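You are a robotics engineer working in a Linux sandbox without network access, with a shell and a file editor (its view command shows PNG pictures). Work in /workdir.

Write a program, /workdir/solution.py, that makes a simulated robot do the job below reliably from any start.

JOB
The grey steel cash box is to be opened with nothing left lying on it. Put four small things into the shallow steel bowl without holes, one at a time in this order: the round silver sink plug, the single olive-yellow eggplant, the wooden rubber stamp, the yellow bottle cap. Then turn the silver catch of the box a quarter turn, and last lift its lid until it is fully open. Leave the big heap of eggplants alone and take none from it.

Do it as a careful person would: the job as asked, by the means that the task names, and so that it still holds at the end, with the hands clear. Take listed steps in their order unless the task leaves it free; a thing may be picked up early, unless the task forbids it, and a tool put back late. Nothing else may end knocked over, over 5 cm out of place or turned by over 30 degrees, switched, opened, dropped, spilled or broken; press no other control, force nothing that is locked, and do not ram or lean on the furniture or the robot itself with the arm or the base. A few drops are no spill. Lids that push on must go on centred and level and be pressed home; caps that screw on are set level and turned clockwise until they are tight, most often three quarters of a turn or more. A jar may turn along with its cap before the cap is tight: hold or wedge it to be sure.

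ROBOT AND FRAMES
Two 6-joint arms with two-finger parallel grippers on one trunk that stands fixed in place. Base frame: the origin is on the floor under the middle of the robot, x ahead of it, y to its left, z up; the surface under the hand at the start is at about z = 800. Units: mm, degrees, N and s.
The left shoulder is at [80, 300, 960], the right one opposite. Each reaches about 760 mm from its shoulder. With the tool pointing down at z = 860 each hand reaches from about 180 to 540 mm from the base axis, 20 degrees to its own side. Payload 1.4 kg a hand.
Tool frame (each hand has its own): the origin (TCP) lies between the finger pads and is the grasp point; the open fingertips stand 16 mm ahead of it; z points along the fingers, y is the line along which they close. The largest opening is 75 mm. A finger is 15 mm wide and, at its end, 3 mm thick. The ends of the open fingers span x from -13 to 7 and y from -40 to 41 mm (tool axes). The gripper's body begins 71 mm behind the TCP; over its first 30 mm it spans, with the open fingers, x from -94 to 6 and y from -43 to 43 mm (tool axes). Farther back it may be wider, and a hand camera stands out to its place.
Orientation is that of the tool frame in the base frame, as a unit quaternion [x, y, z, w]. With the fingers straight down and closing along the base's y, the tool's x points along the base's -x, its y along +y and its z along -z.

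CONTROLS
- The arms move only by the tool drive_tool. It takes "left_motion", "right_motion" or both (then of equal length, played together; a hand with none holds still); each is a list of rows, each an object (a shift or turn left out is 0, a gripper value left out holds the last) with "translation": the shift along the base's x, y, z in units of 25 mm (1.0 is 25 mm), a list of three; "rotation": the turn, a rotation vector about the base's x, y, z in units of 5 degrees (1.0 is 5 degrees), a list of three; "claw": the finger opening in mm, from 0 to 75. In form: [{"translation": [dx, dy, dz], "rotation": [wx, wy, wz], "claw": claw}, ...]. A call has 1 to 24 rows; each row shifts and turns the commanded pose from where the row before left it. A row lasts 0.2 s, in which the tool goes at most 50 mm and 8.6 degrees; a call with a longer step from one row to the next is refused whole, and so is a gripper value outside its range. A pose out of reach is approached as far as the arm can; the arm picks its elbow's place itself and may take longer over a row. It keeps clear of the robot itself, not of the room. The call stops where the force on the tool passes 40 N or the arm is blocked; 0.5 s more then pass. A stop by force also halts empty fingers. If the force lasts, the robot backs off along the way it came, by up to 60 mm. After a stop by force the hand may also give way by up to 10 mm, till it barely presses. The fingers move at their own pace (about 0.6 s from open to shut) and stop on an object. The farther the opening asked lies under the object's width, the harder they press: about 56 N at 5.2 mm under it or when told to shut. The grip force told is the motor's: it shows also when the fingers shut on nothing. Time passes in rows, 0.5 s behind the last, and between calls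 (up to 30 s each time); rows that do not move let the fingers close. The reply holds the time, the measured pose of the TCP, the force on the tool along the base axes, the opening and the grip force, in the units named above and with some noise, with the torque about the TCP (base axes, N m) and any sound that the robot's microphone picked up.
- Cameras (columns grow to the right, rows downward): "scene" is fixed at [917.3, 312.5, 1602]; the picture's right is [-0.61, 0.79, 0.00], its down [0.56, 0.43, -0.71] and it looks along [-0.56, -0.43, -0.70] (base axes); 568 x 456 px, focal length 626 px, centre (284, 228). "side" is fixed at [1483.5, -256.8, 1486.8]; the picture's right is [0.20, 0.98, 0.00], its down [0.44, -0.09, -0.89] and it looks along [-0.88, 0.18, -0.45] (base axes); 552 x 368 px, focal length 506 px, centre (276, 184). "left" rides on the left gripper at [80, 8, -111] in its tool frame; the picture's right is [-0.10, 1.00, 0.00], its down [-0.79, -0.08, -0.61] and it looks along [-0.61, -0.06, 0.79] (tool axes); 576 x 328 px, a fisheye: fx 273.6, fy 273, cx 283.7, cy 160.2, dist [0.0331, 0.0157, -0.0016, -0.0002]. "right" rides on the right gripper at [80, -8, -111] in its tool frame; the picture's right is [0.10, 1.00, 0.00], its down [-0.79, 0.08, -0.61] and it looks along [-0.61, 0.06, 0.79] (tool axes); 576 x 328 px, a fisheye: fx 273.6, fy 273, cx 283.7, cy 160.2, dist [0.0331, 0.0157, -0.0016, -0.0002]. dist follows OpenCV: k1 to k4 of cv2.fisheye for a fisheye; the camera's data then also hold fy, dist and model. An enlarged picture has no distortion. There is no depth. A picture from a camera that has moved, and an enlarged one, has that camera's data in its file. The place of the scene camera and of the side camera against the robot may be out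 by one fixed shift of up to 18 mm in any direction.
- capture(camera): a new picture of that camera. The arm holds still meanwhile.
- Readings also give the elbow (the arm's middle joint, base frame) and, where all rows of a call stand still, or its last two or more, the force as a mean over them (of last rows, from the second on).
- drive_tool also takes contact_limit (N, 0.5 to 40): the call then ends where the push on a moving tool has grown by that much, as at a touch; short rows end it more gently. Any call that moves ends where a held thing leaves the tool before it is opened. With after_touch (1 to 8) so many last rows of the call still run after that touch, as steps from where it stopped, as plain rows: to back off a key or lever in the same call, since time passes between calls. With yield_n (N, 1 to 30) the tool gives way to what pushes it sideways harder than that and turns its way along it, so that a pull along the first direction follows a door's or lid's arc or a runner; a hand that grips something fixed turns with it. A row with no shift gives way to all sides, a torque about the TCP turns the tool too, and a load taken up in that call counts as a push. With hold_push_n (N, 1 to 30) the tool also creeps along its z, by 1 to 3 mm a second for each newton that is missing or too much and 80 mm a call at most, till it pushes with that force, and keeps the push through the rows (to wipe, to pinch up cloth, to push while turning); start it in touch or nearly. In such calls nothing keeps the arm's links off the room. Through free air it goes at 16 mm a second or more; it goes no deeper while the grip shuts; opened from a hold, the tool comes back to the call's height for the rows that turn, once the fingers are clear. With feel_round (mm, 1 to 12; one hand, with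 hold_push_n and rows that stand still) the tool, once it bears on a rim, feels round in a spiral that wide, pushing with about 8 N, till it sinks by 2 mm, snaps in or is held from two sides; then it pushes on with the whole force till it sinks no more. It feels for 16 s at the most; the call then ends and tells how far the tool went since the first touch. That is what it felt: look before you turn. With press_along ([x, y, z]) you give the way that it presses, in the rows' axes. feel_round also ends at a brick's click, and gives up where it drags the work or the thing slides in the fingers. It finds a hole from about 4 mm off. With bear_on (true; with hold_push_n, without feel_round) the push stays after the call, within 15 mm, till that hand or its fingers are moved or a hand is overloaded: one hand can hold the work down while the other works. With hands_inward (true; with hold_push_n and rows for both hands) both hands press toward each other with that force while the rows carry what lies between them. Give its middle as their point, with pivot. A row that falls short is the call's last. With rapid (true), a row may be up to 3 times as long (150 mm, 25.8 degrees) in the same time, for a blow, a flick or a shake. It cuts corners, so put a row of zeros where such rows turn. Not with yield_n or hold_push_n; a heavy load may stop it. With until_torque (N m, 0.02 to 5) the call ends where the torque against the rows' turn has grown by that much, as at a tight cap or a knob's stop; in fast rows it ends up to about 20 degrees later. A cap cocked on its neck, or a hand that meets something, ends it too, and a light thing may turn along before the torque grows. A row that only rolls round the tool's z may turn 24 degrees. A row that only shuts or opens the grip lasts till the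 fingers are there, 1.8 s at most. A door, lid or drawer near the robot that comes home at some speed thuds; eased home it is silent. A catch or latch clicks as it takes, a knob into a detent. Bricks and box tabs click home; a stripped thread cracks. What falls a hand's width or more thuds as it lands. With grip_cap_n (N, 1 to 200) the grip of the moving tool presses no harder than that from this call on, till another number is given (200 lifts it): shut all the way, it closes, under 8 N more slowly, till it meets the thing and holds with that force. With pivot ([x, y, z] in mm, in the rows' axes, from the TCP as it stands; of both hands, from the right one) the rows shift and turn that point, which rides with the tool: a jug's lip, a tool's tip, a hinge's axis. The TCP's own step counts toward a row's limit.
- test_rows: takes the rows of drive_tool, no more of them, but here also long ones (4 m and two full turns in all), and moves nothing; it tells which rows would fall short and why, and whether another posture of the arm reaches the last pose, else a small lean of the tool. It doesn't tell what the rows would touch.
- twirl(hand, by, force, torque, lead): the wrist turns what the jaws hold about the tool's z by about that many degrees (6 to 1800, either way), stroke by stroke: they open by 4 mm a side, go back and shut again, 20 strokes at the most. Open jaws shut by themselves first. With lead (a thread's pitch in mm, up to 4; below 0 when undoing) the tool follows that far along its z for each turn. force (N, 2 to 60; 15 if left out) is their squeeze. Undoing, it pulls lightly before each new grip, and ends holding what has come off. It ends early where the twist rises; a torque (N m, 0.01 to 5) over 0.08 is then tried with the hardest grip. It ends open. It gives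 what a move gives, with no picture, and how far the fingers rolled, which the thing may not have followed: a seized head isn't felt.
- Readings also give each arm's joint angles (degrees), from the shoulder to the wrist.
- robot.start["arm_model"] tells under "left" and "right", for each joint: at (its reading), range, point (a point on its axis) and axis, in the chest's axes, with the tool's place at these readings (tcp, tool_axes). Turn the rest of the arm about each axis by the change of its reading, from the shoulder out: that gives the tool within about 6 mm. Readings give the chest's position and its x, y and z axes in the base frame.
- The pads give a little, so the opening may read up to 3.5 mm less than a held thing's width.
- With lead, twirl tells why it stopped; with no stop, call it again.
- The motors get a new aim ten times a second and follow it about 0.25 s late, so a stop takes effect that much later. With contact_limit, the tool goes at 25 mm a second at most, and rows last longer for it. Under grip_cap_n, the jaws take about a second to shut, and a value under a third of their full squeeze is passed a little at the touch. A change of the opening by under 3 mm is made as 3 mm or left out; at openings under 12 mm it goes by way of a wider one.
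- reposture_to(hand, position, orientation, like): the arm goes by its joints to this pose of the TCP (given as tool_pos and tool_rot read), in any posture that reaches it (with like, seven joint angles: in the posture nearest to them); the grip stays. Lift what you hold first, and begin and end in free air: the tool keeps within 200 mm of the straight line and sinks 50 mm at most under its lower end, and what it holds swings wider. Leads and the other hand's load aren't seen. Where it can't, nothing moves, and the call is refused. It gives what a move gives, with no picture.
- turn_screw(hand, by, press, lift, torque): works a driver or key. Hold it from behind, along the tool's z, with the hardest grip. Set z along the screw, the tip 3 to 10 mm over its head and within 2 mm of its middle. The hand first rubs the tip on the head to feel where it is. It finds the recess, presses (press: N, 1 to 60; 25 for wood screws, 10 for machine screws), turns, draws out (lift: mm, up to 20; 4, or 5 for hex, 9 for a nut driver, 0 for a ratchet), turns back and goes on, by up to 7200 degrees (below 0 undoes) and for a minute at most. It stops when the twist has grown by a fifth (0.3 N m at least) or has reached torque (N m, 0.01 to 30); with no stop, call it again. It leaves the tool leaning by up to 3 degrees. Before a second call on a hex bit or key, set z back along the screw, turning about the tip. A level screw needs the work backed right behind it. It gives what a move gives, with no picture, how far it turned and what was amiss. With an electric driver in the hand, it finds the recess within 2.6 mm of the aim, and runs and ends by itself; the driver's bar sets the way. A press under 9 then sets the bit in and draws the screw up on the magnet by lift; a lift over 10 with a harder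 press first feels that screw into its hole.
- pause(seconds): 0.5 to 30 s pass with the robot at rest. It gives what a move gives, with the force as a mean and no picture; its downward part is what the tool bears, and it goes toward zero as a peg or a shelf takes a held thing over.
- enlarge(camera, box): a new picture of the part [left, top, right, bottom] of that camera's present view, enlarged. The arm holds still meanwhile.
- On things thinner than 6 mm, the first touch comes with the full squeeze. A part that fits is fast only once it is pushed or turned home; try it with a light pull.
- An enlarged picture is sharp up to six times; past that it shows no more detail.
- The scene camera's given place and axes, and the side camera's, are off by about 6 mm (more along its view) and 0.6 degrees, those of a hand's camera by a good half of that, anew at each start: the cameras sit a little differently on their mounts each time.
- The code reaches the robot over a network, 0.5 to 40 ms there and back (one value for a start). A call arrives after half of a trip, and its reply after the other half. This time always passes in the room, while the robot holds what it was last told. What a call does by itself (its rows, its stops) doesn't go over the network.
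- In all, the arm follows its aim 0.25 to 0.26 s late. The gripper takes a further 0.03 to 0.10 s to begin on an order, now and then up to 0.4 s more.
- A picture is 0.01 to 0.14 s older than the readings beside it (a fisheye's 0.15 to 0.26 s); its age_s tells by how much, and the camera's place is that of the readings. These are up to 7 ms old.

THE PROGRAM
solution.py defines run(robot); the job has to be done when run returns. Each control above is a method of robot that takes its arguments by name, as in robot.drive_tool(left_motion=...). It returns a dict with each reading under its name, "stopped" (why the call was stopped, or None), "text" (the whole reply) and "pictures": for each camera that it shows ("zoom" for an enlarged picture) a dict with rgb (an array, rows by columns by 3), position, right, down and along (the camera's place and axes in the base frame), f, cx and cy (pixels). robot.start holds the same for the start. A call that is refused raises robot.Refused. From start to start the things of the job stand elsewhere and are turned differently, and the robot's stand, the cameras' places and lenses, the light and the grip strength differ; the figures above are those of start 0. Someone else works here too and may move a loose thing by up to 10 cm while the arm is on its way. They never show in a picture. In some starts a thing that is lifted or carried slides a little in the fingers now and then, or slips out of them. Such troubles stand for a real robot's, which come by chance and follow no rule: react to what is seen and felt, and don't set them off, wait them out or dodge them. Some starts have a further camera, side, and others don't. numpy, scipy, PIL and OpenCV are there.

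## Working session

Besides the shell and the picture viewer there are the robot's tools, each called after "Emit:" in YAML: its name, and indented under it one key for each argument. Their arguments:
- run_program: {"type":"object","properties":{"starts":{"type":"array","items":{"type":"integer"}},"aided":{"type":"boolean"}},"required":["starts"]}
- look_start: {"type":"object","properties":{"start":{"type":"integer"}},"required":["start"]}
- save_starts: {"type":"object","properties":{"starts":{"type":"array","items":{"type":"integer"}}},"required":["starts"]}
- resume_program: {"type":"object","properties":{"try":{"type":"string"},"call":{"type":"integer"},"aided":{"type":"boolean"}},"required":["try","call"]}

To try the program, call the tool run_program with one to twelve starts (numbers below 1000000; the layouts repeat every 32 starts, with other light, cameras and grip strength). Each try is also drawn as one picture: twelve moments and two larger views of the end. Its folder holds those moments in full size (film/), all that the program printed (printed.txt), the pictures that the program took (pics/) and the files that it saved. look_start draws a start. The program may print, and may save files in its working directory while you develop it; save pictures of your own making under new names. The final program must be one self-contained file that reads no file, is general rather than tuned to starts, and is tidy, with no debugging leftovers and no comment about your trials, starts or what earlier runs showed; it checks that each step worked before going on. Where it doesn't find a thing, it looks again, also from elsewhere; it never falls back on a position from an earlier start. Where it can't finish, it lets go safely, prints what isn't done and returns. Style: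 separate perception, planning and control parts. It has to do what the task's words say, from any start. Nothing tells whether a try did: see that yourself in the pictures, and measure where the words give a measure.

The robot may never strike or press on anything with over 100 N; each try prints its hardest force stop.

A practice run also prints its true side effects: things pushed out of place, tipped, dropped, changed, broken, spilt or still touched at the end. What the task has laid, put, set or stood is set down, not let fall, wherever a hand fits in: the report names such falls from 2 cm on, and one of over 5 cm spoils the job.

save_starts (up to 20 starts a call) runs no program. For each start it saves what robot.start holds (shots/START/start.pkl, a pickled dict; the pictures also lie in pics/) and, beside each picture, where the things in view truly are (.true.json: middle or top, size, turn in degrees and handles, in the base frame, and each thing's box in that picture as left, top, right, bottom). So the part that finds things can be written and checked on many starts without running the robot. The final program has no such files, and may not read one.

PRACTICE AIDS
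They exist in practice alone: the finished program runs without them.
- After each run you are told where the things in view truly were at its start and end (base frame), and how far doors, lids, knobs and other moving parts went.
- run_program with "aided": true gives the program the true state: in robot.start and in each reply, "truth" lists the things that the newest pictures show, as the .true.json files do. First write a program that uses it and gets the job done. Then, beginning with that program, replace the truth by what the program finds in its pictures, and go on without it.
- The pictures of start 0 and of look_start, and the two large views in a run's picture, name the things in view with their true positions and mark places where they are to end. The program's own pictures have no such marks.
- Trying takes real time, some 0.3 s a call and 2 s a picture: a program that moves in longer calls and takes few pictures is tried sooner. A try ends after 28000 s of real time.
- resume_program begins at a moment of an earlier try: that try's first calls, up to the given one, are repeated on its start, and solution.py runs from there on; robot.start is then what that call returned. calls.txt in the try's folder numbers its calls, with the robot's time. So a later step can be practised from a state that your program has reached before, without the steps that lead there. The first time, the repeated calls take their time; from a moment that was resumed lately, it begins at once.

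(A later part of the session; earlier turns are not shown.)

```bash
            self.command([self.aim, self.aim + lead], 6)
            moved = self.q - before
            self.drag = np.where(np.abs(moved) > 0.08, np.sign(moved), np.clip(self.drag + (lead - moved) / self.FRICTION, -1, 1))
            self.sag = self.aim - self.q - self.FRICTION * self.drag

    def travel(self, q):
        self.follow(self.plan.route(self.q, q, self.width, self.load), 30)

    def go(self, hand):
        q = self.plan.joints(hand, 1)
        if q is None:
            raise Trouble(f"a pose is out of the {self.side} arm's reach")
        self.travel(q)

    def rise(self, height):
        higher = self.plan.raised(self.q, height)
        if higher is not None:
            self.follow([higher], 12)

    def park(self):
        """Swings the arm up and out to its own side, clear of the things and of the cameras' view."""
        if self.parking is None:
            self.slide(shifted(self.hand, [-40, 0, 90]), speed=25)
            outward = np.sign(self.chain.points[0, 1] * self.chain.axes[0, 2])
            self.parking = self.q + [45 * outward, 0, 0, 0, 0, 0]
            self.follow([self.parking], 35)
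        elif np.abs(self.q - self.parking).max() > 5:
            self.travel(self.parking)

    def come_to_rest(self):
        for _ in range(4):
            before = self.hand[:3, 3]
            self.drive(self.STILL)
            if np.linalg.norm(self.hand[:3, 3] - before) < 0.6:
                break

    def open(self, width):
        self.drive([{"claw": min(width, WIDEST)}])

    def grip(self, force):
        self.drive([{"claw": 0.0}, {}, {}], grip_cap_n=force)
E
cat > dev/parts/60_job.py <<'E'


# ======================================================================================
# Control, part 2: the job. Each step is checked by sight or touch before the next.
# ======================================================================================

class Job:
    TRIES = 5
    WORK_MIDDLE, WORK_REACH = np.array([480.0, -50.0, TABLE_Z]), 340.0
    BOX_SURE, BOWL_SURE = 0.6, 0.5

    def __init__(self, robot):
        self.robot, self.scene, self.cameras = robot, Scene(), Cameras(robot)
        self.worker, self.helper = (Arm(robot, side, self.scene) for side in ("right", "left"))
        self.last_seen = {}
        self.released, self.doubted = set(), {}
        self.to_do = [f"put the {name} in the bowl" for name in ORDER] + ["turn the catch", "open the lid"]

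    def run(self):
        try:
            self.persist(self.begin)
            for name in ORDER:
                self.persist(lambda: self.put_in_bowl(name), ticks=True)
            self.persist(self.turn_catch, ticks=True)
            self.persist(self.open_lid, ticks=True)
        except Trouble:
            print("Not done:", "; ".join(self.to_do))

    def persist(self, step, ticks=False):
        """Tries a step till it has worked, with the hands freed after each trouble."""
        for _ in range(self.TRIES):
            try:
                step()
            except (Trouble, self.robot.Refused) as trouble:
                print(f"Trouble: {trouble}.")
                self.free_hands()
            else:
                if ticks:
                    print("Done:", self.to_do.pop(0))
                return
        raise Trouble("out of tries")

    def free_hands(self):
        """Lets go of whatever is touched, and rises clear of it."""
        for arm in (self.worker, self.helper):
            if arm.parking is not None and np.abs(arm.q - arm.parking).max() > 5:
                with contextlib.suppress(Trouble, self.robot.Refused):
                    arm.load = None
                    arm.open(arm.width + 20)
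                    arm.rise(30)

    # ---- Looking ---------------------------------------------------------------------

    def park(self):
        self.worker.park()
        self.helper.park()

    def begin(self):
        """Finds the box and the bowl, with the first fixed camera that shows them both."""
        self.park()
        for name in ("scene", "side"):
            if name in self.robot.start["pictures"]:
                self.cameras.choose(name)
                with contextlib.suppress(Trouble):
                    self.scene.box = self.cameras.level_by(self.search(find_box, self.BOX_SURE, "box"))
                    self.scene.bowl = np.r_[self.search(find_bowl, self.BOWL_SURE, "bowl")[:2, 3], TABLE_Z]
                    self.last_seen = {name: self.scene.box[:3, 3] for name in ORDER}
                    return self.survey()
        raise Trouble("no fixed camera shows the box and the bowl")

    def search(self, find, sure, name):
        """Seeks the box or the bowl in the whole picture, and makes sure of it in an enlarged one."""
        place = find(self.cameras.whole(), self.WORK_MIDDLE, self.WORK_REACH).frame[:3, 3]
        found = find(self.cameras.zoom(place + 40 * UP, 150), place, 30)
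        if found.score < sure:
            raise Trouble(f"the {name} is not to be seen")
        return found.frame

    def locate_box(self):
        view = self.cameras.zoom(self.scene.box[:3, 3] + 50 * UP, 150)
        found = fit_box(view, self.scene.box)
        if found.score < self.BOX_SURE:
            frame = self.search(find_box, self.BOX_SURE, "box")
            place = view.at_height(view.project(carry(frame, BOX_HEIGHT * UP)), TABLE_Z + BOX_HEIGHT)
            view = self.cameras.zoom(place, 150)
            found = fit_box(view, standing(place - BOX_HEIGHT * UP, bearing(frame[:3, 0])))
        if np.linalg.norm(found.frame[:3, 3] - self.scene.box[:3, 3]) > 12:
            for arm in (self.worker, self.helper):
                arm.calibration.forget()
        self.scene.box = found.frame
        return view

    def locate_bowl(self):
        view = self.cameras.zoom(self.scene.bowl + 25 * UP, 130)
        found = fit_bowl(view, self.scene.bowl)
        if found.score < self.BOWL_SURE:
            found.frame = self.search(find_bowl, self.BOWL_SURE, "bowl")
            view = self.cameras.zoom(found.frame[:3, 3] + 25 * UP, 130)
        self.scene.bowl = np.r_[found.frame[:2, 3], TABLE_Z]
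        return view

    def survey(self):
        """Brings the scene up to date: what is no longer where it was is sought."""
        self.park()
        views, things = [self.locate_box(), self.locate_bowl()], self.scene.things
        for name, frame in list(things.items()):
            found = best_of(fit_thing(self.apart_from(view, name), SHAPES[name], frame) for view in views)
            if found.score > SHAPES[name].sure + 0.08:
                things[name] = found.frame
            else:
                del things[name]
        for name in ("stamp", "cap", "eggplant", "plug"):
            if name not in things:
                self.seek(name)
            if name in things:
                self.last_seen[name] = things[name][:3, 3]

    def apart_from(self, view, name):
        """A view without the other small things, so that they are not taken for this one."""
        return view.without([part for other, frame in self.scene.things.items() if other != name
                             for part in placed(frame, SHAPES[other].parts)])

    def seek(self, name):
        """Looks for a thing round its last place; then, unless it was left in the bowl, all over the table."""
        last = self.scene.bowl if name in self.released else self.last_seen[name]
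        marks = np.linspace(-2, 2, 3) * self.WORK_REACH / 3
        tiles = sorted((self.WORK_MIDDLE + (x, y, 0) for x in (-110, 110) for y in marks),
                       key=lambda tile: np.linalg.norm(tile - last))
        for centres in [[last]] if name in self.released else [[last], tiles]:
            for view, centre in self.views_of(centres):
                found = find_thing(self.apart_from(view, name), SHAPES[name], self.scene, centre, 130)
                if found.score > SHAPES[name].sure:
                    self.scene.things[name] = found.frame
                    return

    def views_of(self, centres):
        """Pictures of some places: from the fixed camera, and then from above with the hand's."""
        self.park()
        for centre in centres:
            yield self.cameras.zoom(np.r_[centre[:2], TABLE_Z + 40], 170), centre
        self.calibrate(self.worker)
        for centre in centres:
            lookouts = self.worker.plan.lookouts(np.r_[centre[:2], self.scene.floor(centre)], 19, 270)
            for hand in itertools.islice(lookouts, 2):
                self.worker.go(hand)
                yield self.look(self.worker)[0], centre

    def look(self, arm):
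        """A picture from the hand, and whether the shut box is in it, which then corrects the hand's pose."""
        arm.come_to_rest()
        view, mount = self.cameras.from_hand(arm.side, arm.hand, arm.width), self.cameras.mounts[arm.side]
        doubt = arm.calibration.doubt(arm.q)
        fit = sight_box(view, arm.hand, mount, self.scene.box, doubt)
        sighted = fit.hits > 25 and fit.share > 0.45 and fit.values @ np.linalg.solve(doubt, fit.values) < 60
        if sighted:
            arm.calibration.learn(arm.q, nudged(arm.hand, fit.values), fit.information)
            view.camera = arm.hand @ mount
        return view, sighted

    def calibrate(self, arm):
        """Shows the box to the hand's camera till it is known where the hand truly is."""
        if arm.width < WIDEST - 2:
            arm.open(WIDEST)
        for hand in arm.plan.lookouts(carry(self.scene.box, BOX_HEIGHT * UP), 36, 275):
            if arm.calibration.sights >= 2:
                break
            arm.go(hand)
            self.look(arm)
        if arm.calibration.sights < 2:
            arm.calibration.forget()
            raise Trouble(f"the {arm.side} hand's camera does not see the box where it should be")

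    # ---- The four small things -------------------------------------------------------

    def is_in_bowl(self, name):
        if name not in self.scene.things:
            return name in self.released
        return self.scene.in_bowl(carry(self.scene.things[name], SHAPES[name].points.mean(0)))

    def put_in_bowl(self, name):
        if self.stale:
            self.survey()
        if not self.is_in_bowl(name):
            self.stale = True
            if name not in self.scene.things:
                raise Trouble(f"the {name} is not to be seen")
            self.calibrate(self.worker)
            origin = self.pick(name)
            try:
                self.place(origin)
            except (Trouble, self.robot.Refused):
                self.give_back(origin)
                raise
            self.survey()
            if not self.is_in_bowl(name):
                raise Trouble(f"the {name} has not come to rest in the bowl")
        self.stale = False

    def pick(self, name):
        """Takes a thing and lifts it; gives the pose of the hand in which it was taken."""
        arm, shape, frame = self.worker, SHAPES[name], self.scene.things[name]
        hold, grasp = shape.hold_for(frame), arm.plan.grasp(name)
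        arm.go(grasp.hover)
        offset = self.check_place(self.look(arm)[0], name)
        hand = shifted(grasp.hand, offset)
        arm.open(grasp.opening)
        arm.slide(blend(hand, shifted(grasp.hover, offset), 0.25))
        arm.settle(hand)
        arm.grip(shape.force)
        if not -11 < arm.width - hold.width < 8:
            raise Trouble(f"the fingers closed to {arm.width:.0f} mm, which is not on the {name}")
        origin = arm.hand
        arm.load = Load(name, inverse(origin) @ shifted(self.scene.things.pop(name), offset), arm.width)
        self.released.discard(name)
        return origin

    def check_place(self, view, name):
        """How far a thing lies off its place across the hand camera's line of sight.

        If it is not there, the table is surveyed once more before the place is trusted.
        """
        shape, frame = SHAPES[name], self.scene.things[name]
        found = fit_thing(self.apart_from(view, name), shape, frame, (4, 4, 1.5))
        spot, seen = (carry(each, shape.hold_for(frame).height * UP) for each in (frame, found.frame))
        sight = unit(seen - view.eye)
        offset = seen - spot - sight * ((seen - spot) @ sight)
        if found.score > shape.sure and np.linalg.norm(offset) < 9:
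            return offset
        if np.linalg.norm(self.doubted.get(name, np.inf) - spot) < 5:
            return np.zeros(3)
        self.doubted[name] = spot
        raise Trouble(f"the {name} is not where it was")

    def check_hold(self):
        arm = self.worker
        if arm.width < 6:
            name, arm.load = arm.load.name, None
            self.last_seen[name] = arm.hand[:3, 3]
            raise Trouble(f"the {name} slipped out of the fingers")

    def place(self, origin):
        """Carries the load over the bowl, makes sure that the bowl is there, and sets it in."""
        arm, load = self.worker, self.worker.load
        arm.slide(shifted(origin, 28 * UP))
        for again in (False, True):
            self.check_hold()
            goal = arm.plan.placing(load, origin)
            if goal is None:
                raise Trouble(f"there is no way to set the {load.name} in the bowl")
            arm.go(shifted(goal, 45 * UP))
            arm.come_to_rest()
            self.check_hold()
            view = self.cameras.from_hand(arm.side, arm.hand, arm.width)
            hanging = arm.hand @ load.frame
            bowl = fit_bowl(view.without(placed(hanging, SHAPES[load.name].parts), 6), self.scene.bowl, (6, 6, 4, 1, 1, 0))
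            offset = (bowl.frame[:3, 3] - self.scene.bowl) * (bowl.score > self.BOWL_SURE)
            if again or bowl.score > self.BOWL_SURE and np.linalg.norm(offset[:2]) < 14:
                break
            self.survey_with_load()
        held = fit_thing(view, SHAPES[load.name], hanging, (1, 1, 6))
        slid = np.clip(hanging[2, 3] - held.frame[2, 3], 0, 20) if held.score > 0.25 else 0.0
        self.set_down(shifted(goal, [*offset[:2], slid]))
        self.released.add(load.name)

    def survey_with_load(self):
        before = self.scene.bowl
        self.park()
        self.locate_bowl()
        for name, frame in self.scene.things.items():
            if name in self.released:
                self.scene.things[name] = shifted(frame, self.scene.bowl - before)

    def set_down(self, goal):
        arm, load = self.worker, self.worker.load
        arm.settle(shifted(goal, 12 * UP))
        arm.slide(shifted(goal, 2 * UP), speed=6, touching=True)
        self.check_hold()
        arm.load, self.scene.things[load.name] = None, goal @ load.frame
        arm.open(arm.width + 20)
        arm.slide(shifted(arm.hand, 42 * unit(1.5 * UP - goal[:3, 2])))

    def give_back(self, origin):
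        """Sets a thing that is still held back where it was taken."""
        arm = self.worker
        if arm.load:
            arm.come_to_rest()
            self.check_hold()
            arm.go(shifted(origin, 28 * UP))
            self.set_down(origin)

    # ---- The catch and the lid -------------------------------------------------------

    def sight_catch(self):
        view, sighted = self.look(self.worker)
        angle, score = find_catch_angle(view, self.scene.box)
        if not sighted or score < 0.45:
            raise Trouble("the catch is not where it was")
        self.scene.catch_angle = min(angle, CATCH_OPEN)

    def turn_catch(self):
        """Turns the catch to its stop while the other hand keeps the box from turning along."""
        arm, helper = self.worker, self.helper
        if self.stale:
            self.survey()
        self.stale = True
        self.calibrate(arm)
        self.calibrate(helper)
        press = helper.plan.press()
        helper.go(shifted(press, 35 * UP))
        if not self.look(helper)[1]:
            raise Trouble("the box is not where it was")
        helper.open(20)
        helper.settle(shifted(press, 15 * UP))
        helper.drive([{}] * 16, hold_push_n=18, bear_on=True, press_along=[0, 0, -1])
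        helper.start_afresh()
        try:
            at_stop = any(self.catch_stroke() for _ in range(3))
        finally:
            helper.slide(shifted(helper.hand, 45 * UP), touching=True)
        if not at_stop:
            raise Trouble(f"the catch stands at {self.scene.catch_angle:.0f} degrees")

    def catch_stroke(self):
        """Turns the catch as far as the wrist allows; True once it has been brought to its stop."""
        arm = self.worker
        arm.go(shifted(arm.plan.catch_stroke()[1][0], 25 * UP))
        self.sight_catch()
        angles, hands = arm.plan.catch_stroke()
        arm.go(shifted(hands[0], 25 * UP))
        arm.open(24)
        arm.slide(shifted(hands[0], 10 * UP))
        arm.settle(hands[0])
        arm.grip(30)
        if not 1.5 < arm.width < 14:
            raise Trouble(f"the fingers closed to {arm.width:.0f} mm, which is not on the catch")
        arm.slide(*hands[1:], speed=12, touching=True)
        self.scene.catch_angle = min(angles[-1], CATCH_OPEN)
        arm.open(26)
        arm.slide(shifted(arm.hand, 14 * UP))
        arm.rise(25)
        arm.open(WIDEST)
        self.sight_catch()
        return angles[-1] > CATCH_OPEN + 4 and self.scene.catch_angle > CATCH_OPEN - 5

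    def open_lid(self):
        """Swings the lid up to its stop with one finger under its tab, and measures its angle."""
        arm, scene = self.worker, self.scene
        self.park()
        if scene.lid_angle == 0:
            self.locate_box()
            self.calibrate(arm)
        arm.open(WIDEST)
        approach, swing = arm.plan.lid_stroke()
        arm.go(approach[0])
        if scene.lid_angle == 0 and not self.look(arm)[1]:
            raise Trouble("the box is not where it was")
        arm.slide(approach[1])
        arm.settle(approach[2])
        try:
            arm.slide(*swing, speed=9, touching=True)
        finally:
            scene.lid_angle = LID_OPEN
            arm.slide(shifted(arm.hand, -60 * arm.hand[:3, 2]))
            self.sight_lid()
        if scene.lid_angle < LID_OPEN - 3:
            raise Trouble(f"the lid stands at {scene.lid_angle:.0f} degrees")

    def sight_lid(self):
        self.park()
        view = self.cameras.zoom(self.scene.box[:3, 3] + 100 * UP, 200)
        body = fit_open_box(view, self.scene)
        if body.score > 0.4:
            self.scene.box = body.frame
        angle, _ = find_lid_angle(view, self.scene.box)
        self.scene.lid_angle = angle if angle > 5 else 0.0


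def run(robot):
    Job(robot).run()
E
sed -i 's/^import copy$/import contextlib\nimport copy/' dev/parts/10_geometry.py
sed -i 's/        self.released, self.doubted = set(), {}/        self.released, self.doubted = set(), {}\n        self.stale = False/' dev/parts/60_job.py
cat > dev/tp.py <<'E'
exec(open('/workdir/dev/lib.py').read())
class R: pass
for s in range(int(sys.argv[1]),32,2):
    r=R();r.start=pickle.load(open(f'shots/{s}/start.pkl','rb'));T=truth(s);sc=Scene(truebox(T),np.array([*T['scale bowl']['centre'][:2],800.]),{n:truething(T,n) for n in ORDER});a=Arm(r,'right',sc);l=Arm(r,'left',sc);P=a.plan;o=f'{s}';t=time.time()
    lean=lambda h:round(np.degrees(np.arccos(-h[2,2])))
    o+=' look '+' '.join(str([lean(h) for h in x.plan.lookouts(carry(sc.box,67*UP),36,275)]).replace(' ','') for x in(a,l))
    for n in ORDER:
        try:
            g=P.grasp(n);ld=Load(n,inverse(g.hand)@sc.things.pop(n));G=P.placing(ld,g.hand);sc.things[n]=G@ld.frame
            o+=f' {n[0]}:{lean(g.hand)} c{g.cost:.0f} e{P.joints(g.hover,0)[2]:.0f},{P.joints(shifted(G,45*UP),0)[2]:.0f}'
        except Trouble as e:o+=f' {e}'
    try:
        o+=f' press {lean(l.plan.press())} catch'
        for k in range(2):
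            A,H=P.catch_stroke();o+=f' {A[-1]:.0f}/{lean(H[0])}';sc.catch_angle=min(A[-1],90)
            if A[-1]>94:break
        ap,sw=P.lid_stroke();o+=f' lid {lean(ap[0])} {P.joints(ap[0])[5]:.0f}'
    except Trouble as e:o+=f' {e}'
    print(o,f'{time.time()-t:.0f}s')
E
python dev/tp.py 0 > v/p0.txt & python dev/tp.py 1 > v/p1.txt; wait; sort -n v/p0.txt v/p1.txt
```

```text
0 look [15,15,15,15,15] [15,15,15,15,15] p:20 c24 e50,88 e:35 c35 e56,82 s:40 c41 e49,105 c:20 c20 e51,102 press 20 catch 91/8 96/4 lid 70 75 6s
1 look [15,15,15,15,15] [15,15,15,15,15] p:15 c15 e49,49 e:35 c35 e57,68 s:45 c45 e60,95 c:20 c20 e51,83 press 20 catch 81/12 96/8 lid 70 68 6s
2 look [15,15,15,20,20] [15,15,15,15,15] p:25 c34 e40,72 e:40 c42 e51,80 s:50 c50 e57,100 c:25 c25 e46,90 press 20 catch 86/20 96/16 lid 70 73 6s
3 look [15,15,15,15,15] [15,15,15,15,15] p:20 c24 e43,84 e:35 c35 e57,88 s:45 c45 e60,111 c:20 c20 e51,99 press 20 catch 81/12 96/8 lid 70 68 6s
4 look [15,15,15,15,15] [15,15,15,15,15] p:20 c24 e50,71 e:35 c35 e56,65 s:40 c41 e49,93 c:20 c20 e51,89 press 20 catch 91/8 96/4 lid 70 75 6s
5 look [15,15,15,20,20] [15,15,15,15,15] p:25 c34 e40,64 e:40 c42 e51,73 s:50 c50 e57,95 c:25 c25 e46,85 press 20 catch 86/20 96/16 lid 70 73 6s
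6 look [15,15,15,20,20] [15,15,15,15,15] p:25 c34 e40,46 e:40 c42 e51,57 s:50 c50 e57,85 c:25 c25 e46,73 press 20 catch 86/20 96/16 lid 70 73 6s
7 look [15,15,15,15,15] [15,15,15,15,15] p:10 c15 e62,90 e:20 c20 e51,87 s:25 c25 e41,99 c:10 c10 e61,103 press 20 catch 91/0 96/0 lid 62 67 6s
8 look [15,15,15,15,15] [15,15,15,15,15] p:20 c24 e50,100 e:35 c35 e56,96 s:40 c41 e49,115 c:20 c20 e51,113 press 20 catch 91/8 96/4 lid 70 75 6s
9 look [15,15,15,15,15] [15,15,15,15,15] p:10 c14 e41,77 e:25 c30 e41,83 s:35 c35 e54,103 c:15 c15 e53,101 press 20 catch 96/0 lid 70 77 6s
10 look [15,15,15,15,15] [15,15,15,15,15] p:20 c24 e50,58 e:35 c35 e56,48 s:40 c41 e49,83 c:20 c20 e51,79 press 20 catch 91/8 96/4 lid 70 75 6s
11 look [15,15,15,15,15] [15,15,15,15,15] p:20 c24 e50,85 e:35 c35 e56,80 s:40 c41 e49,103 c:20 c20 e51,99 press 20 catch 91/8 96/4 lid 70 75 6s
13 look [15,15,15,15,15] [15,15,15,15,15] p:20 c24 e50,82 e:35 c35 e56,77 s:40 c41 e49,101 c:20 c20 e51,98 press 20 catch 91/8 96/4 lid 70 75 6s
15 look [15,15,15,15,15] [15,15,15,15,15] p:15 c20 e54,83 e:25 c25 e46,82 s:35 c35 e52,103 c:10 c10 e40,93 press 20 catch 86/4 96/0 lid 70 70 6s
17 look [15,15,15,15,15] [15,15,15,15,15] p:20 c24 e43,50 e:35 c35 e57,57 s:45 c45 e60,88 c:20 c20 e51,75 press 20 catch 81/12 96/8 lid 70 68 6s
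19 look [15,15,15,15,15] [15,15,15,15,15] p:10 c14 e41,79 e:25 c30 e41,84 s:35 c35 e54,105 c:15 c15 e53,102 press 20 catch 96/0 lid 70 77 6s
21 look [15,15,15,15,15] [15,15,15,15,15] p:20 c24 e50,72 e:35 c35 e56,65 s:40 c41 e49,93 c:20 c20 e50,89 press 20 catch 91/8 96/4 lid 70 75 5s
23 look [15,15,15,20,20] [15,15,15,15,15] p:25 c34 e40,48 e:40 c42 e51,61 s:50 c50 e57,85 c:25 c25 e46,74 press 20 catch 86/20 96/16 lid 70 73 5s
25 look [15,15,15,15,15] [15,15,15,15,15] p:20 c24 e50,64 e:35 c35 e56,56 s:40 c41 e49,88 c:20 c20 e51,82 press 20 catch 91/8 96/4 lid 70 75 5s
27 look [15,15,15,15,15] [15,15,15,15,15] p:10 c15 e62,61 e:20 c20 e51,56 s:25 c25 e41,78 c:10 c10 e61,82 press 20 catch 91/0 96/0 lid 62 67 6s
29 look [15,15,15,15,15] [15,15,15,15,15] p:10 c16 e36,36 e:25 c25 e46,47 s:35 c35 e52,81 c:10 c10 e41,54 press 20 catch 86/4 96/0 lid 70 70 6s
31 look [15,15,15,15,15] [15,15,15,15,15] p:10 c16 e36,80 e:25 c25 e46,85 s:35 c35 e52,106 c:10 c10 e41,96 press 20 catch 86/4 96/0 lid 70 70 6s/workdir/dev/tp.py:5: RuntimeWarning: invalid value encountered in arccos
  lean=lambda h:round(np.degrees(np.arccos(-h[2,2])))
Traceback (most recent call last):
  File "/workdir/dev/tp.py", line 15, in <module>
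    A,H=P.catch_stroke();o+=f' {A[-1]:.0f}/{lean(H[0])}';sc.catch_angle=min(A[-1],90)
                                            ~~~~^^^^^^
  File "/workdir/dev/tp.py", line 5, in <lambda>
    lean=lambda h:round(np.degrees(np.arccos(-h[2,2])))
                  ~~~~~^^^^^^^^^^^^^^^^^^^^^^^^^^^^^^^^
ValueError: cannot convert float NaN to integer
```

```bash
cd /workdir; ls; wc -l dev/parts/*; cat dev/parts/10_geometry.py dev/parts/20_models.py
```

```text
dev
pics
runs
shots
solution.py
start0
v
  106 dev/parts/10_geometry.py
  276 dev/parts/20_models.py
  295 dev/parts/30_vision.py
  183 dev/parts/35_finding.py
  282 dev/parts/40_planning.py
  145 dev/parts/50_control.py
  380 dev/parts/60_job.py
 1667 total
import contextlib
import copy
import itertools
from dataclasses import dataclass, field

import cv2
import numpy as np
from scipy.spatial import ConvexHull
from scipy.spatial.transform import Rotation

# ======================================================================================
# Geometry. Lengths are in mm and angles in degrees; a pose is a 4 x 4 matrix.
# ======================================================================================

UP = np.array([0.0, 0.0, 1.0])


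def unit(v):
    v = np.asarray(v, float)
    return v / np.maximum(np.linalg.norm(v, axis=-1, keepdims=True), 1e-9)


def heading(yaw):
    return np.array([np.cos(np.radians(yaw)), np.sin(np.radians(yaw)), 0.0])


def bearing(v):
    return np.degrees(np.arctan2(v[1], v[0]))


def wrap(angle, period=360.0):
    return (angle + period / 2) % period - period / 2


def turn(rotvec):
    return Rotation.from_rotvec(rotvec, degrees=True).as_matrix()


def turn_between(start, end):
    """The rotation vector, in the base axes, that takes one pose's axes to the other's."""
    return Rotation.from_matrix(end[:3, :3] @ start[:3, :3].T).as_rotvec(degrees=True)


def pose(position=(0, 0, 0), axes=np.eye(3)):
    result = np.eye(4)
    result[:3, :3], result[:3, 3] = axes, position
    return result


def standing(position, yaw=0.0):
    return pose(position, turn(yaw * UP))


def inverse(frame):
    return pose(-frame[:3, 3] @ frame[:3, :3], frame[:3, :3].T)


def carry(frame, points):
    return np.asarray(points, float) @ frame[:3, :3].T + frame[:3, 3]


def shifted(frame, shift):
    return pose(frame[:3, 3] + shift, frame[:3, :3])


def turned_about(frame, point, rotvec):
    axes = turn(rotvec)
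    return pose(point - axes @ point, axes) @ frame


def blend(start, end, share):
    return pose(start[:3, 3] + share * (end[:3, 3] - start[:3, 3]),
                turn(share * turn_between(start, end)) @ start[:3, :3])


def tool_axes(yaw, lean, roll=0.0):
    """Fingers down, then leaned toward the heading `yaw`, then rolled about themselves."""
    return Rotation.from_euler("ZYZ", [yaw, 180 - lean, roll], degrees=True).as_matrix()


def spaced(start, end, step):
    """Points about `step` apart on a line, its two ends left out."""
    start, end = np.asarray(start, float), np.asarray(end, float)
    count = max(1, int(round(np.linalg.norm(end - start) / step)))
    return start + (np.arange(count)[:, None] + 0.5) / count * (end - start)


def ring(radius, height, count):
    angles = np.arange(count) * 2 * np.pi / count
    return np.stack([radius * np.cos(angles), radius * np.sin(angles), np.full(count, float(height))], 1)


def cuboid(low, high):
    return np.array(list(itertools.product(*zip(low, high))), float)


def placed(frame, parts):
    return [carry(frame, part) for part in parts]


def read_tool(reply, side):
    return pose(reply[side + "_tool_pos"], Rotation.from_quat(reply[side + "_tool_rot"]).as_matrix())


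class Trouble(Exception):
    """A step did not go as planned."""


# ======================================================================================
# Models of the things, each in a frame at the middle of its foot.
# ======================================================================================

TABLE_Z = 800.0

# The cash box: x points from the hinge to the front, where the tab and the catch are.
BOX_HALF = np.array([75.0, 100.0])
BOX_HEIGHT = 67.0
LID_THICKNESS = 4.0
TAB_END, TAB_HALF = 93.0, 25.0
HINGE = np.array([-77.0, 0.0, 63.0])
LID_OPEN = 100.0
CATCH_PIVOT = np.array([84.0, 63.0, 69.0])
WING_LOW, WING_HIGH = np.array([-15.0, -1.8, 3.0]), np.array([7.0, 1.8, 16.0])
TONGUE_LOW, TONGUE_HIGH = np.array([-29.0, -5.0, 0.0]), np.array([7.0, 5.0, 3.0])
CATCH_OPEN = 90.0

BOX_PARTS = [cuboid(np.r_[-BOX_HALF, 0], np.r_[BOX_HALF, HINGE[2]])]
LID_PARTS = [cuboid(np.r_[-BOX_HALF, HINGE[2]], np.r_[BOX_HALF, BOX_HEIGHT]),
             cuboid((BOX_HALF[0] - 2, -TAB_HALF, HINGE[2]), (TAB_END, TAB_HALF, BOX_HEIGHT))]
CATCH_PARTS = [cuboid(WING_LOW, WING_HIGH), cuboid(TONGUE_LOW, TONGUE_HIGH)]

# The bowl: the height of its inner side over the distance from its middle.
BOWL_PROFILE = np.array([[0, 3.7], [58, 3.7], [65, 5], [71, 8], [78, 14.5], [97.5, 43]], float)
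BOWL_RADIUS, BOWL_HEIGHT = BOWL_PROFILE[-1]


def revolved(*profile):
    return np.vstack([ring(radius, height, 20) for radius, height in profile])


def ball(radius, height):
    angles = np.radians(np.arange(-75, 76, 25))
    return revolved(*zip(radius * np.cos(angles), height + radius * np.sin(angles)))


def block(half, bottom, top, bevel):
    low, high = np.r_[np.negative(half), bottom], np.r_[half, top]
    return np.vstack([cuboid(low + inset, high - inset) for inset in bevel * (1 - np.eye(3))])


@dataclass
class Hold:
    """Where a thing is held: the height on its axis, its width there, and how far past the TCP."""
    height: float
    width: float
    depth: float


@dataclass
class Shape:
    """A small thing: convex parts, colour, least score to count as seen, grip force (N), holds."""
    parts: list
    colour: tuple
    sure: float
    force: float
    hold: Hold
    lying_hold: Hold = None
    lying_turns: tuple = ()
    stalks: tuple = ()

    def __post_init__(self):
        solids = [*self.parts, *self.stalks]
        self.points = np.vstack(solids)
        self.hulls = [np.unique(ConvexHull(solid).equations.round(2), axis=0) for solid in solids]

    def distance(self, points):
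        return np.min([(points @ planes[:, :3].T + planes[:, 3]).max(1) for planes in self.hulls], 0)

    def hold_for(self, frame):
        return self.hold if frame[2, 2] > 0.7 else self.lying_hold

    def rests(self):
        """The poses in which it may rest over the origin."""
        if not self.lying_turns:
            return [np.eye(4)]
        poses = [standing((0, 0, 0), yaw) for yaw in range(0, 180, 15)]
        for axes in turn(self.lying_turns):
            points = self.points @ axes.T
            lying = pose(-np.r_[points[:, :2].mean(0), points[:, 2].min()], axes)
            poses += [standing((0, 0, 0), yaw) @ lying for yaw in range(0, 360, 15)]
        return poses


# A colour is the range of log(red / green), of log(green / blue) and of the log of the
# brightness, all taken against the table's colour.
ANY_COLOUR = ((-9, 9), (-9, 9), (-9, 9))
BOX_COLOUR = ((-0.05, 0.08), (-0.1, 0.03), (-0.65, -0.2))
SHAPES = {
    "plug": Shape(
        parts=[revolved((20, 0), (34, 5), (34, 6), (27, 8.5), (7, 10)), revolved((5.5, 10), (5.5, 18)),
               revolved((8, 17), (9.5, 19), (9.5, 24), (6, 27))],
        colour=((-0.9, 0.15), (-0.15, 0.25), (-1.3, 1)), sure=0.55, force=20.0, hold=Hold(22.0, 19.0, 7.0)),
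    "eggplant": Shape(
        parts=[ball(15.5, 16.5)], stalks=(revolved((2, 33), (2, 56)),),
        colour=((-0.18, 0.38), (0.3, 1.2), (-1.9, -0.25)), sure=0.36, force=6.0, hold=Hold(16.5, 31.0, 4.0)),
    "stamp": Shape(
        parts=[block((31, 14.5), 2, 19, 2), revolved((9, 19), (7, 34)), revolved((7, 34), (14, 55)), ball(15.5, 62)],
        colour=((0.08, 0.45), (0.2, 0.52), (-1.3, 0.05)), sure=0.42, force=18.0, hold=Hold(62.0, 31.0, 1.0),
        lying_hold=Hold(36.0, 19.0, 6.0), lying_turns=((90, 0, 0), (0, 110, 0))),
    "cap": Shape(
        parts=[revolved((15.5, 0), (15.5, 12.5), (14.5, 13.5))],
        colour=((0.05, 0.4), (0.5, 1.6), (-0.6, 0.5)), sure=0.36, force=7.0, hold=Hold(7.5, 31.0, 11.0)),
}
ORDER = list(SHAPES)


@dataclass
class Scene:
    """What is known of the room, in the base frame."""
    box: np.ndarray = None
    bowl: np.ndarray = None
    things: dict = field(default_factory=dict)
    catch_angle: float = 0.0
    lid_angle: float = 0.0

    def lid(self, angle=None):
        """The box's frame, swung with the lid about the hinge."""
        angle = self.lid_angle if angle is None else angle
        return self.box @ turned_about(np.eye(4), HINGE, [0, -angle, 0])

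    def catch(self, angle=None):
        return self.box @ standing(CATCH_PIVOT, self.catch_angle if angle is None else angle)

    def from_bowl(self, points):
        return np.linalg.norm(np.asarray(points)[..., :2] - self.bowl[:2], axis=-1)

    def bowl_floor(self, points):
        return TABLE_Z + np.interp(self.from_bowl(points), *BOWL_PROFILE.T)

    def in_bowl(self, point):
        return self.from_bowl(point) < BOWL_RADIUS

    def on_box(self, point):
        return (np.abs(carry(inverse(self.box), point)[:2]) < BOX_HALF).all()

    def floor(self, point):
        """The height of what lies under a point."""
        if self.on_box(point):
            return TABLE_Z + BOX_HEIGHT
        return self.bowl_floor(point) if self.in_bowl(point) else TABLE_Z


# The hand, in the tool frame. A finger's y is counted outward from its pad.
FINGER_PARTS = [
    np.array([(7, 0, 15.5), (7, 3, 15.5), (-13, 0, 14), (-13, 3, 14),
              (7, 0, -12), (7, 7.3, -12), (-30, 0, -12), (-30, 3, -12)], float),
    np.array([(7, 0, -12), (7, 7.3, -12), (-30, 0, -12), (-30, 3, -12),
              (7, 0, -71), (7, 26, -55), (7, 26, -71), (-68, 0, -71), (-68, 12, -71)], float),
]
CAMERA_PLACE = np.array([80.0, -8.0, -111.0])
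KNUCKLES = np.vstack([spaced((7, -60, -57), (7, 60, -57), 10), spaced((7, -55, -100), (7, 55, -100), 10)])
FINGERTIP = 15.5
WIDEST = 75.0


def finger_parts(opening):
    return [(part + [0, opening / 2, 0]) * [1, side, 1] for side in (-1, 1) for part in FINGER_PARTS]


def hand_points(opening):
    """Points all over the fingers, the gripper's body and its camera."""
    points = []
    for part in finger_parts(opening):
        points += [part] + [spaced(a, b, 14) for a, b in itertools.combinations(part, 2)]
    points.append(np.array(list(itertools.product(np.linspace(-94, 6, 6), np.linspace(-43, 43, 5), (-71, -101)))))
    points += [ring(32, z, 8) + [-44, 0, 0] for z in (-125, -150, -175)]
    points += [CAMERA_PLACE + cuboid((-14, -14, -18), (20, 14, 8)), spaced(CAMERA_PLACE, (-15, 0, -150), 20)]
    return np.unique((np.vstack(points) / 1.5).round() * 1.5, axis=0)


# ======================================================================================
# Kinematics: the arm as it reads, and the correction to where its hand truly is.
# ======================================================================================

class Chain:
    """Forward and inverse kinematics of one arm."""

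    ELBOW, LEAST_BEND = 2, 34.0     # With a straighter elbow the soft arm swings to and fro.

    def __init__(self, model, chest):
        self.joints = [i for i, (low, high) in enumerate(model["range"]) if high > low]
        self.home = np.array(model["at"])[self.joints]
        self.range = np.array(model["range"])[self.joints]
        self.range[self.ELBOW, 0] = self.LEAST_BEND
        self.points = np.array(model["point"])[self.joints] + chest
        self.axes = unit(np.array(model["axis"])[self.joints])
        axes = Rotation.from_matrix(np.array(model["tool_axes"]).T).as_matrix()
        self.tool = pose(np.array(model["tcp"]) + chest, axes)

    def links(self, q):
        """The tool's pose, and a point on each joint's axis and its direction."""
        frame, points, axes = np.eye(4), [], []
        for point, axis, swing in zip(self.points, self.axes, turn(self.axes * (q - self.home)[:, None])):
            points.append(carry(frame, point))
            axes.append(frame[:3, :3] @ axis)
            frame = frame @ pose(point - swing @ point, swing)
        return frame @ self.tool, np.array(points), np.array(axes)

    def forward(self, q):
        return self.links(q)[0]

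    def jacobian(self, q):
        """The tool's pose, and its shift (mm) and turn (degrees) for one degree of each joint."""
        tool, points, axes = self.links(q)
        return tool, np.vstack([np.radians(np.cross(axes, tool[:3, 3] - points)).T, axes.T])

    def solve(self, goal, seed):
        """Joint angles for a pose, whatever the joints' ranges; None if it is out of reach."""
        q, weight = np.array(seed, float), np.array([1, 1, 1, 3, 3, 3.0])
        for _ in range(25):
            tool, jacobian = self.jacobian(q)
            error = np.r_[goal[:3, 3] - tool[:3, 3], turn_between(tool, goal)] * weight
            if np.abs(error).max() < 0.05:
                return q
            jacobian = jacobian * weight[:, None]
            step = np.linalg.solve(jacobian.T @ jacobian + 0.01 * np.eye(6), jacobian.T @ error)
            q += step * min(1.0, 25 / np.abs(step).max())
        return None

    def margin(self, q):
        return min((q - self.range[:, 0]).min(), (self.range[:, 1] - q).min())


class Calibration:
    """Where the hand truly is for given joint readings.

    A Kalman filter learns an offset for each joint, a shift of the arm's foot and one of
    the tool from every sight of the box; what the last sight leaves over is kept as well.
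    """

    PRIOR = np.array([1.5, 1.0, 1.0, 3.5, 3.5, 4.0, 18, 18, 5, 2, 2, 2])
    PLAY = np.array([0.8, 0.8, 0.8, 0.3, 0.3, 0.3])

    def __init__(self, chain):
        self.chain = chain
        self.forget()

    def forget(self):
        self.sights = 0
        self.state = np.zeros(12)
        self.covariance = np.diag(self.PRIOR ** 2)
        self.rest = np.zeros(6)

    def hand(self, q):
        tool = shifted(self.chain.forward(q + self.state[:6]) @ pose(self.state[9:]), self.state[6:9])
        return shifted(turned_about(tool, tool[:3, 3], self.rest[3:]), self.rest[:3])

    def solve(self, goal, seed):
        goal = shifted(turned_about(goal, goal[:3, 3], -self.rest[3:]), -self.rest[:3] - self.state[6:9])
        q = self.chain.solve(goal @ pose(-self.state[9:]), seed + self.state[:6])
        return None if q is None else q - self.state[:6]

    def slopes(self, q):
        tool, jacobian = self.chain.jacobian(q + self.state[:6])
        return np.hstack([jacobian, np.eye(6)[:, :3], np.vstack([tool[:3, :3], np.zeros((3, 3))])])

    def doubt(self, q):
        """The covariance of the hand's pose (shift, then turn about the TCP)."""
        slopes = self.slopes(q)
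        return slopes @ self.covariance @ slopes.T + np.diag(self.PLAY ** 2)

    def learn(self, q, seen, information):
        """Takes in a sight of the hand's pose, given with the inverse of its covariance."""
        self.rest = np.zeros(6)
        hand, slopes = self.hand(q), self.slopes(q)
        error = np.r_[seen[:3, 3] - hand[:3, 3], turn_between(hand, seen)]
        weight = np.linalg.solve(np.eye(6) + information @ self.doubt(q), information)
        gain = self.covariance @ slopes.T @ weight
        self.state += gain @ error
        self.covariance -= gain @ slopes @ self.covariance
        self.rest = self.PLAY ** 2 * (weight @ error)
        self.sights += 1
```

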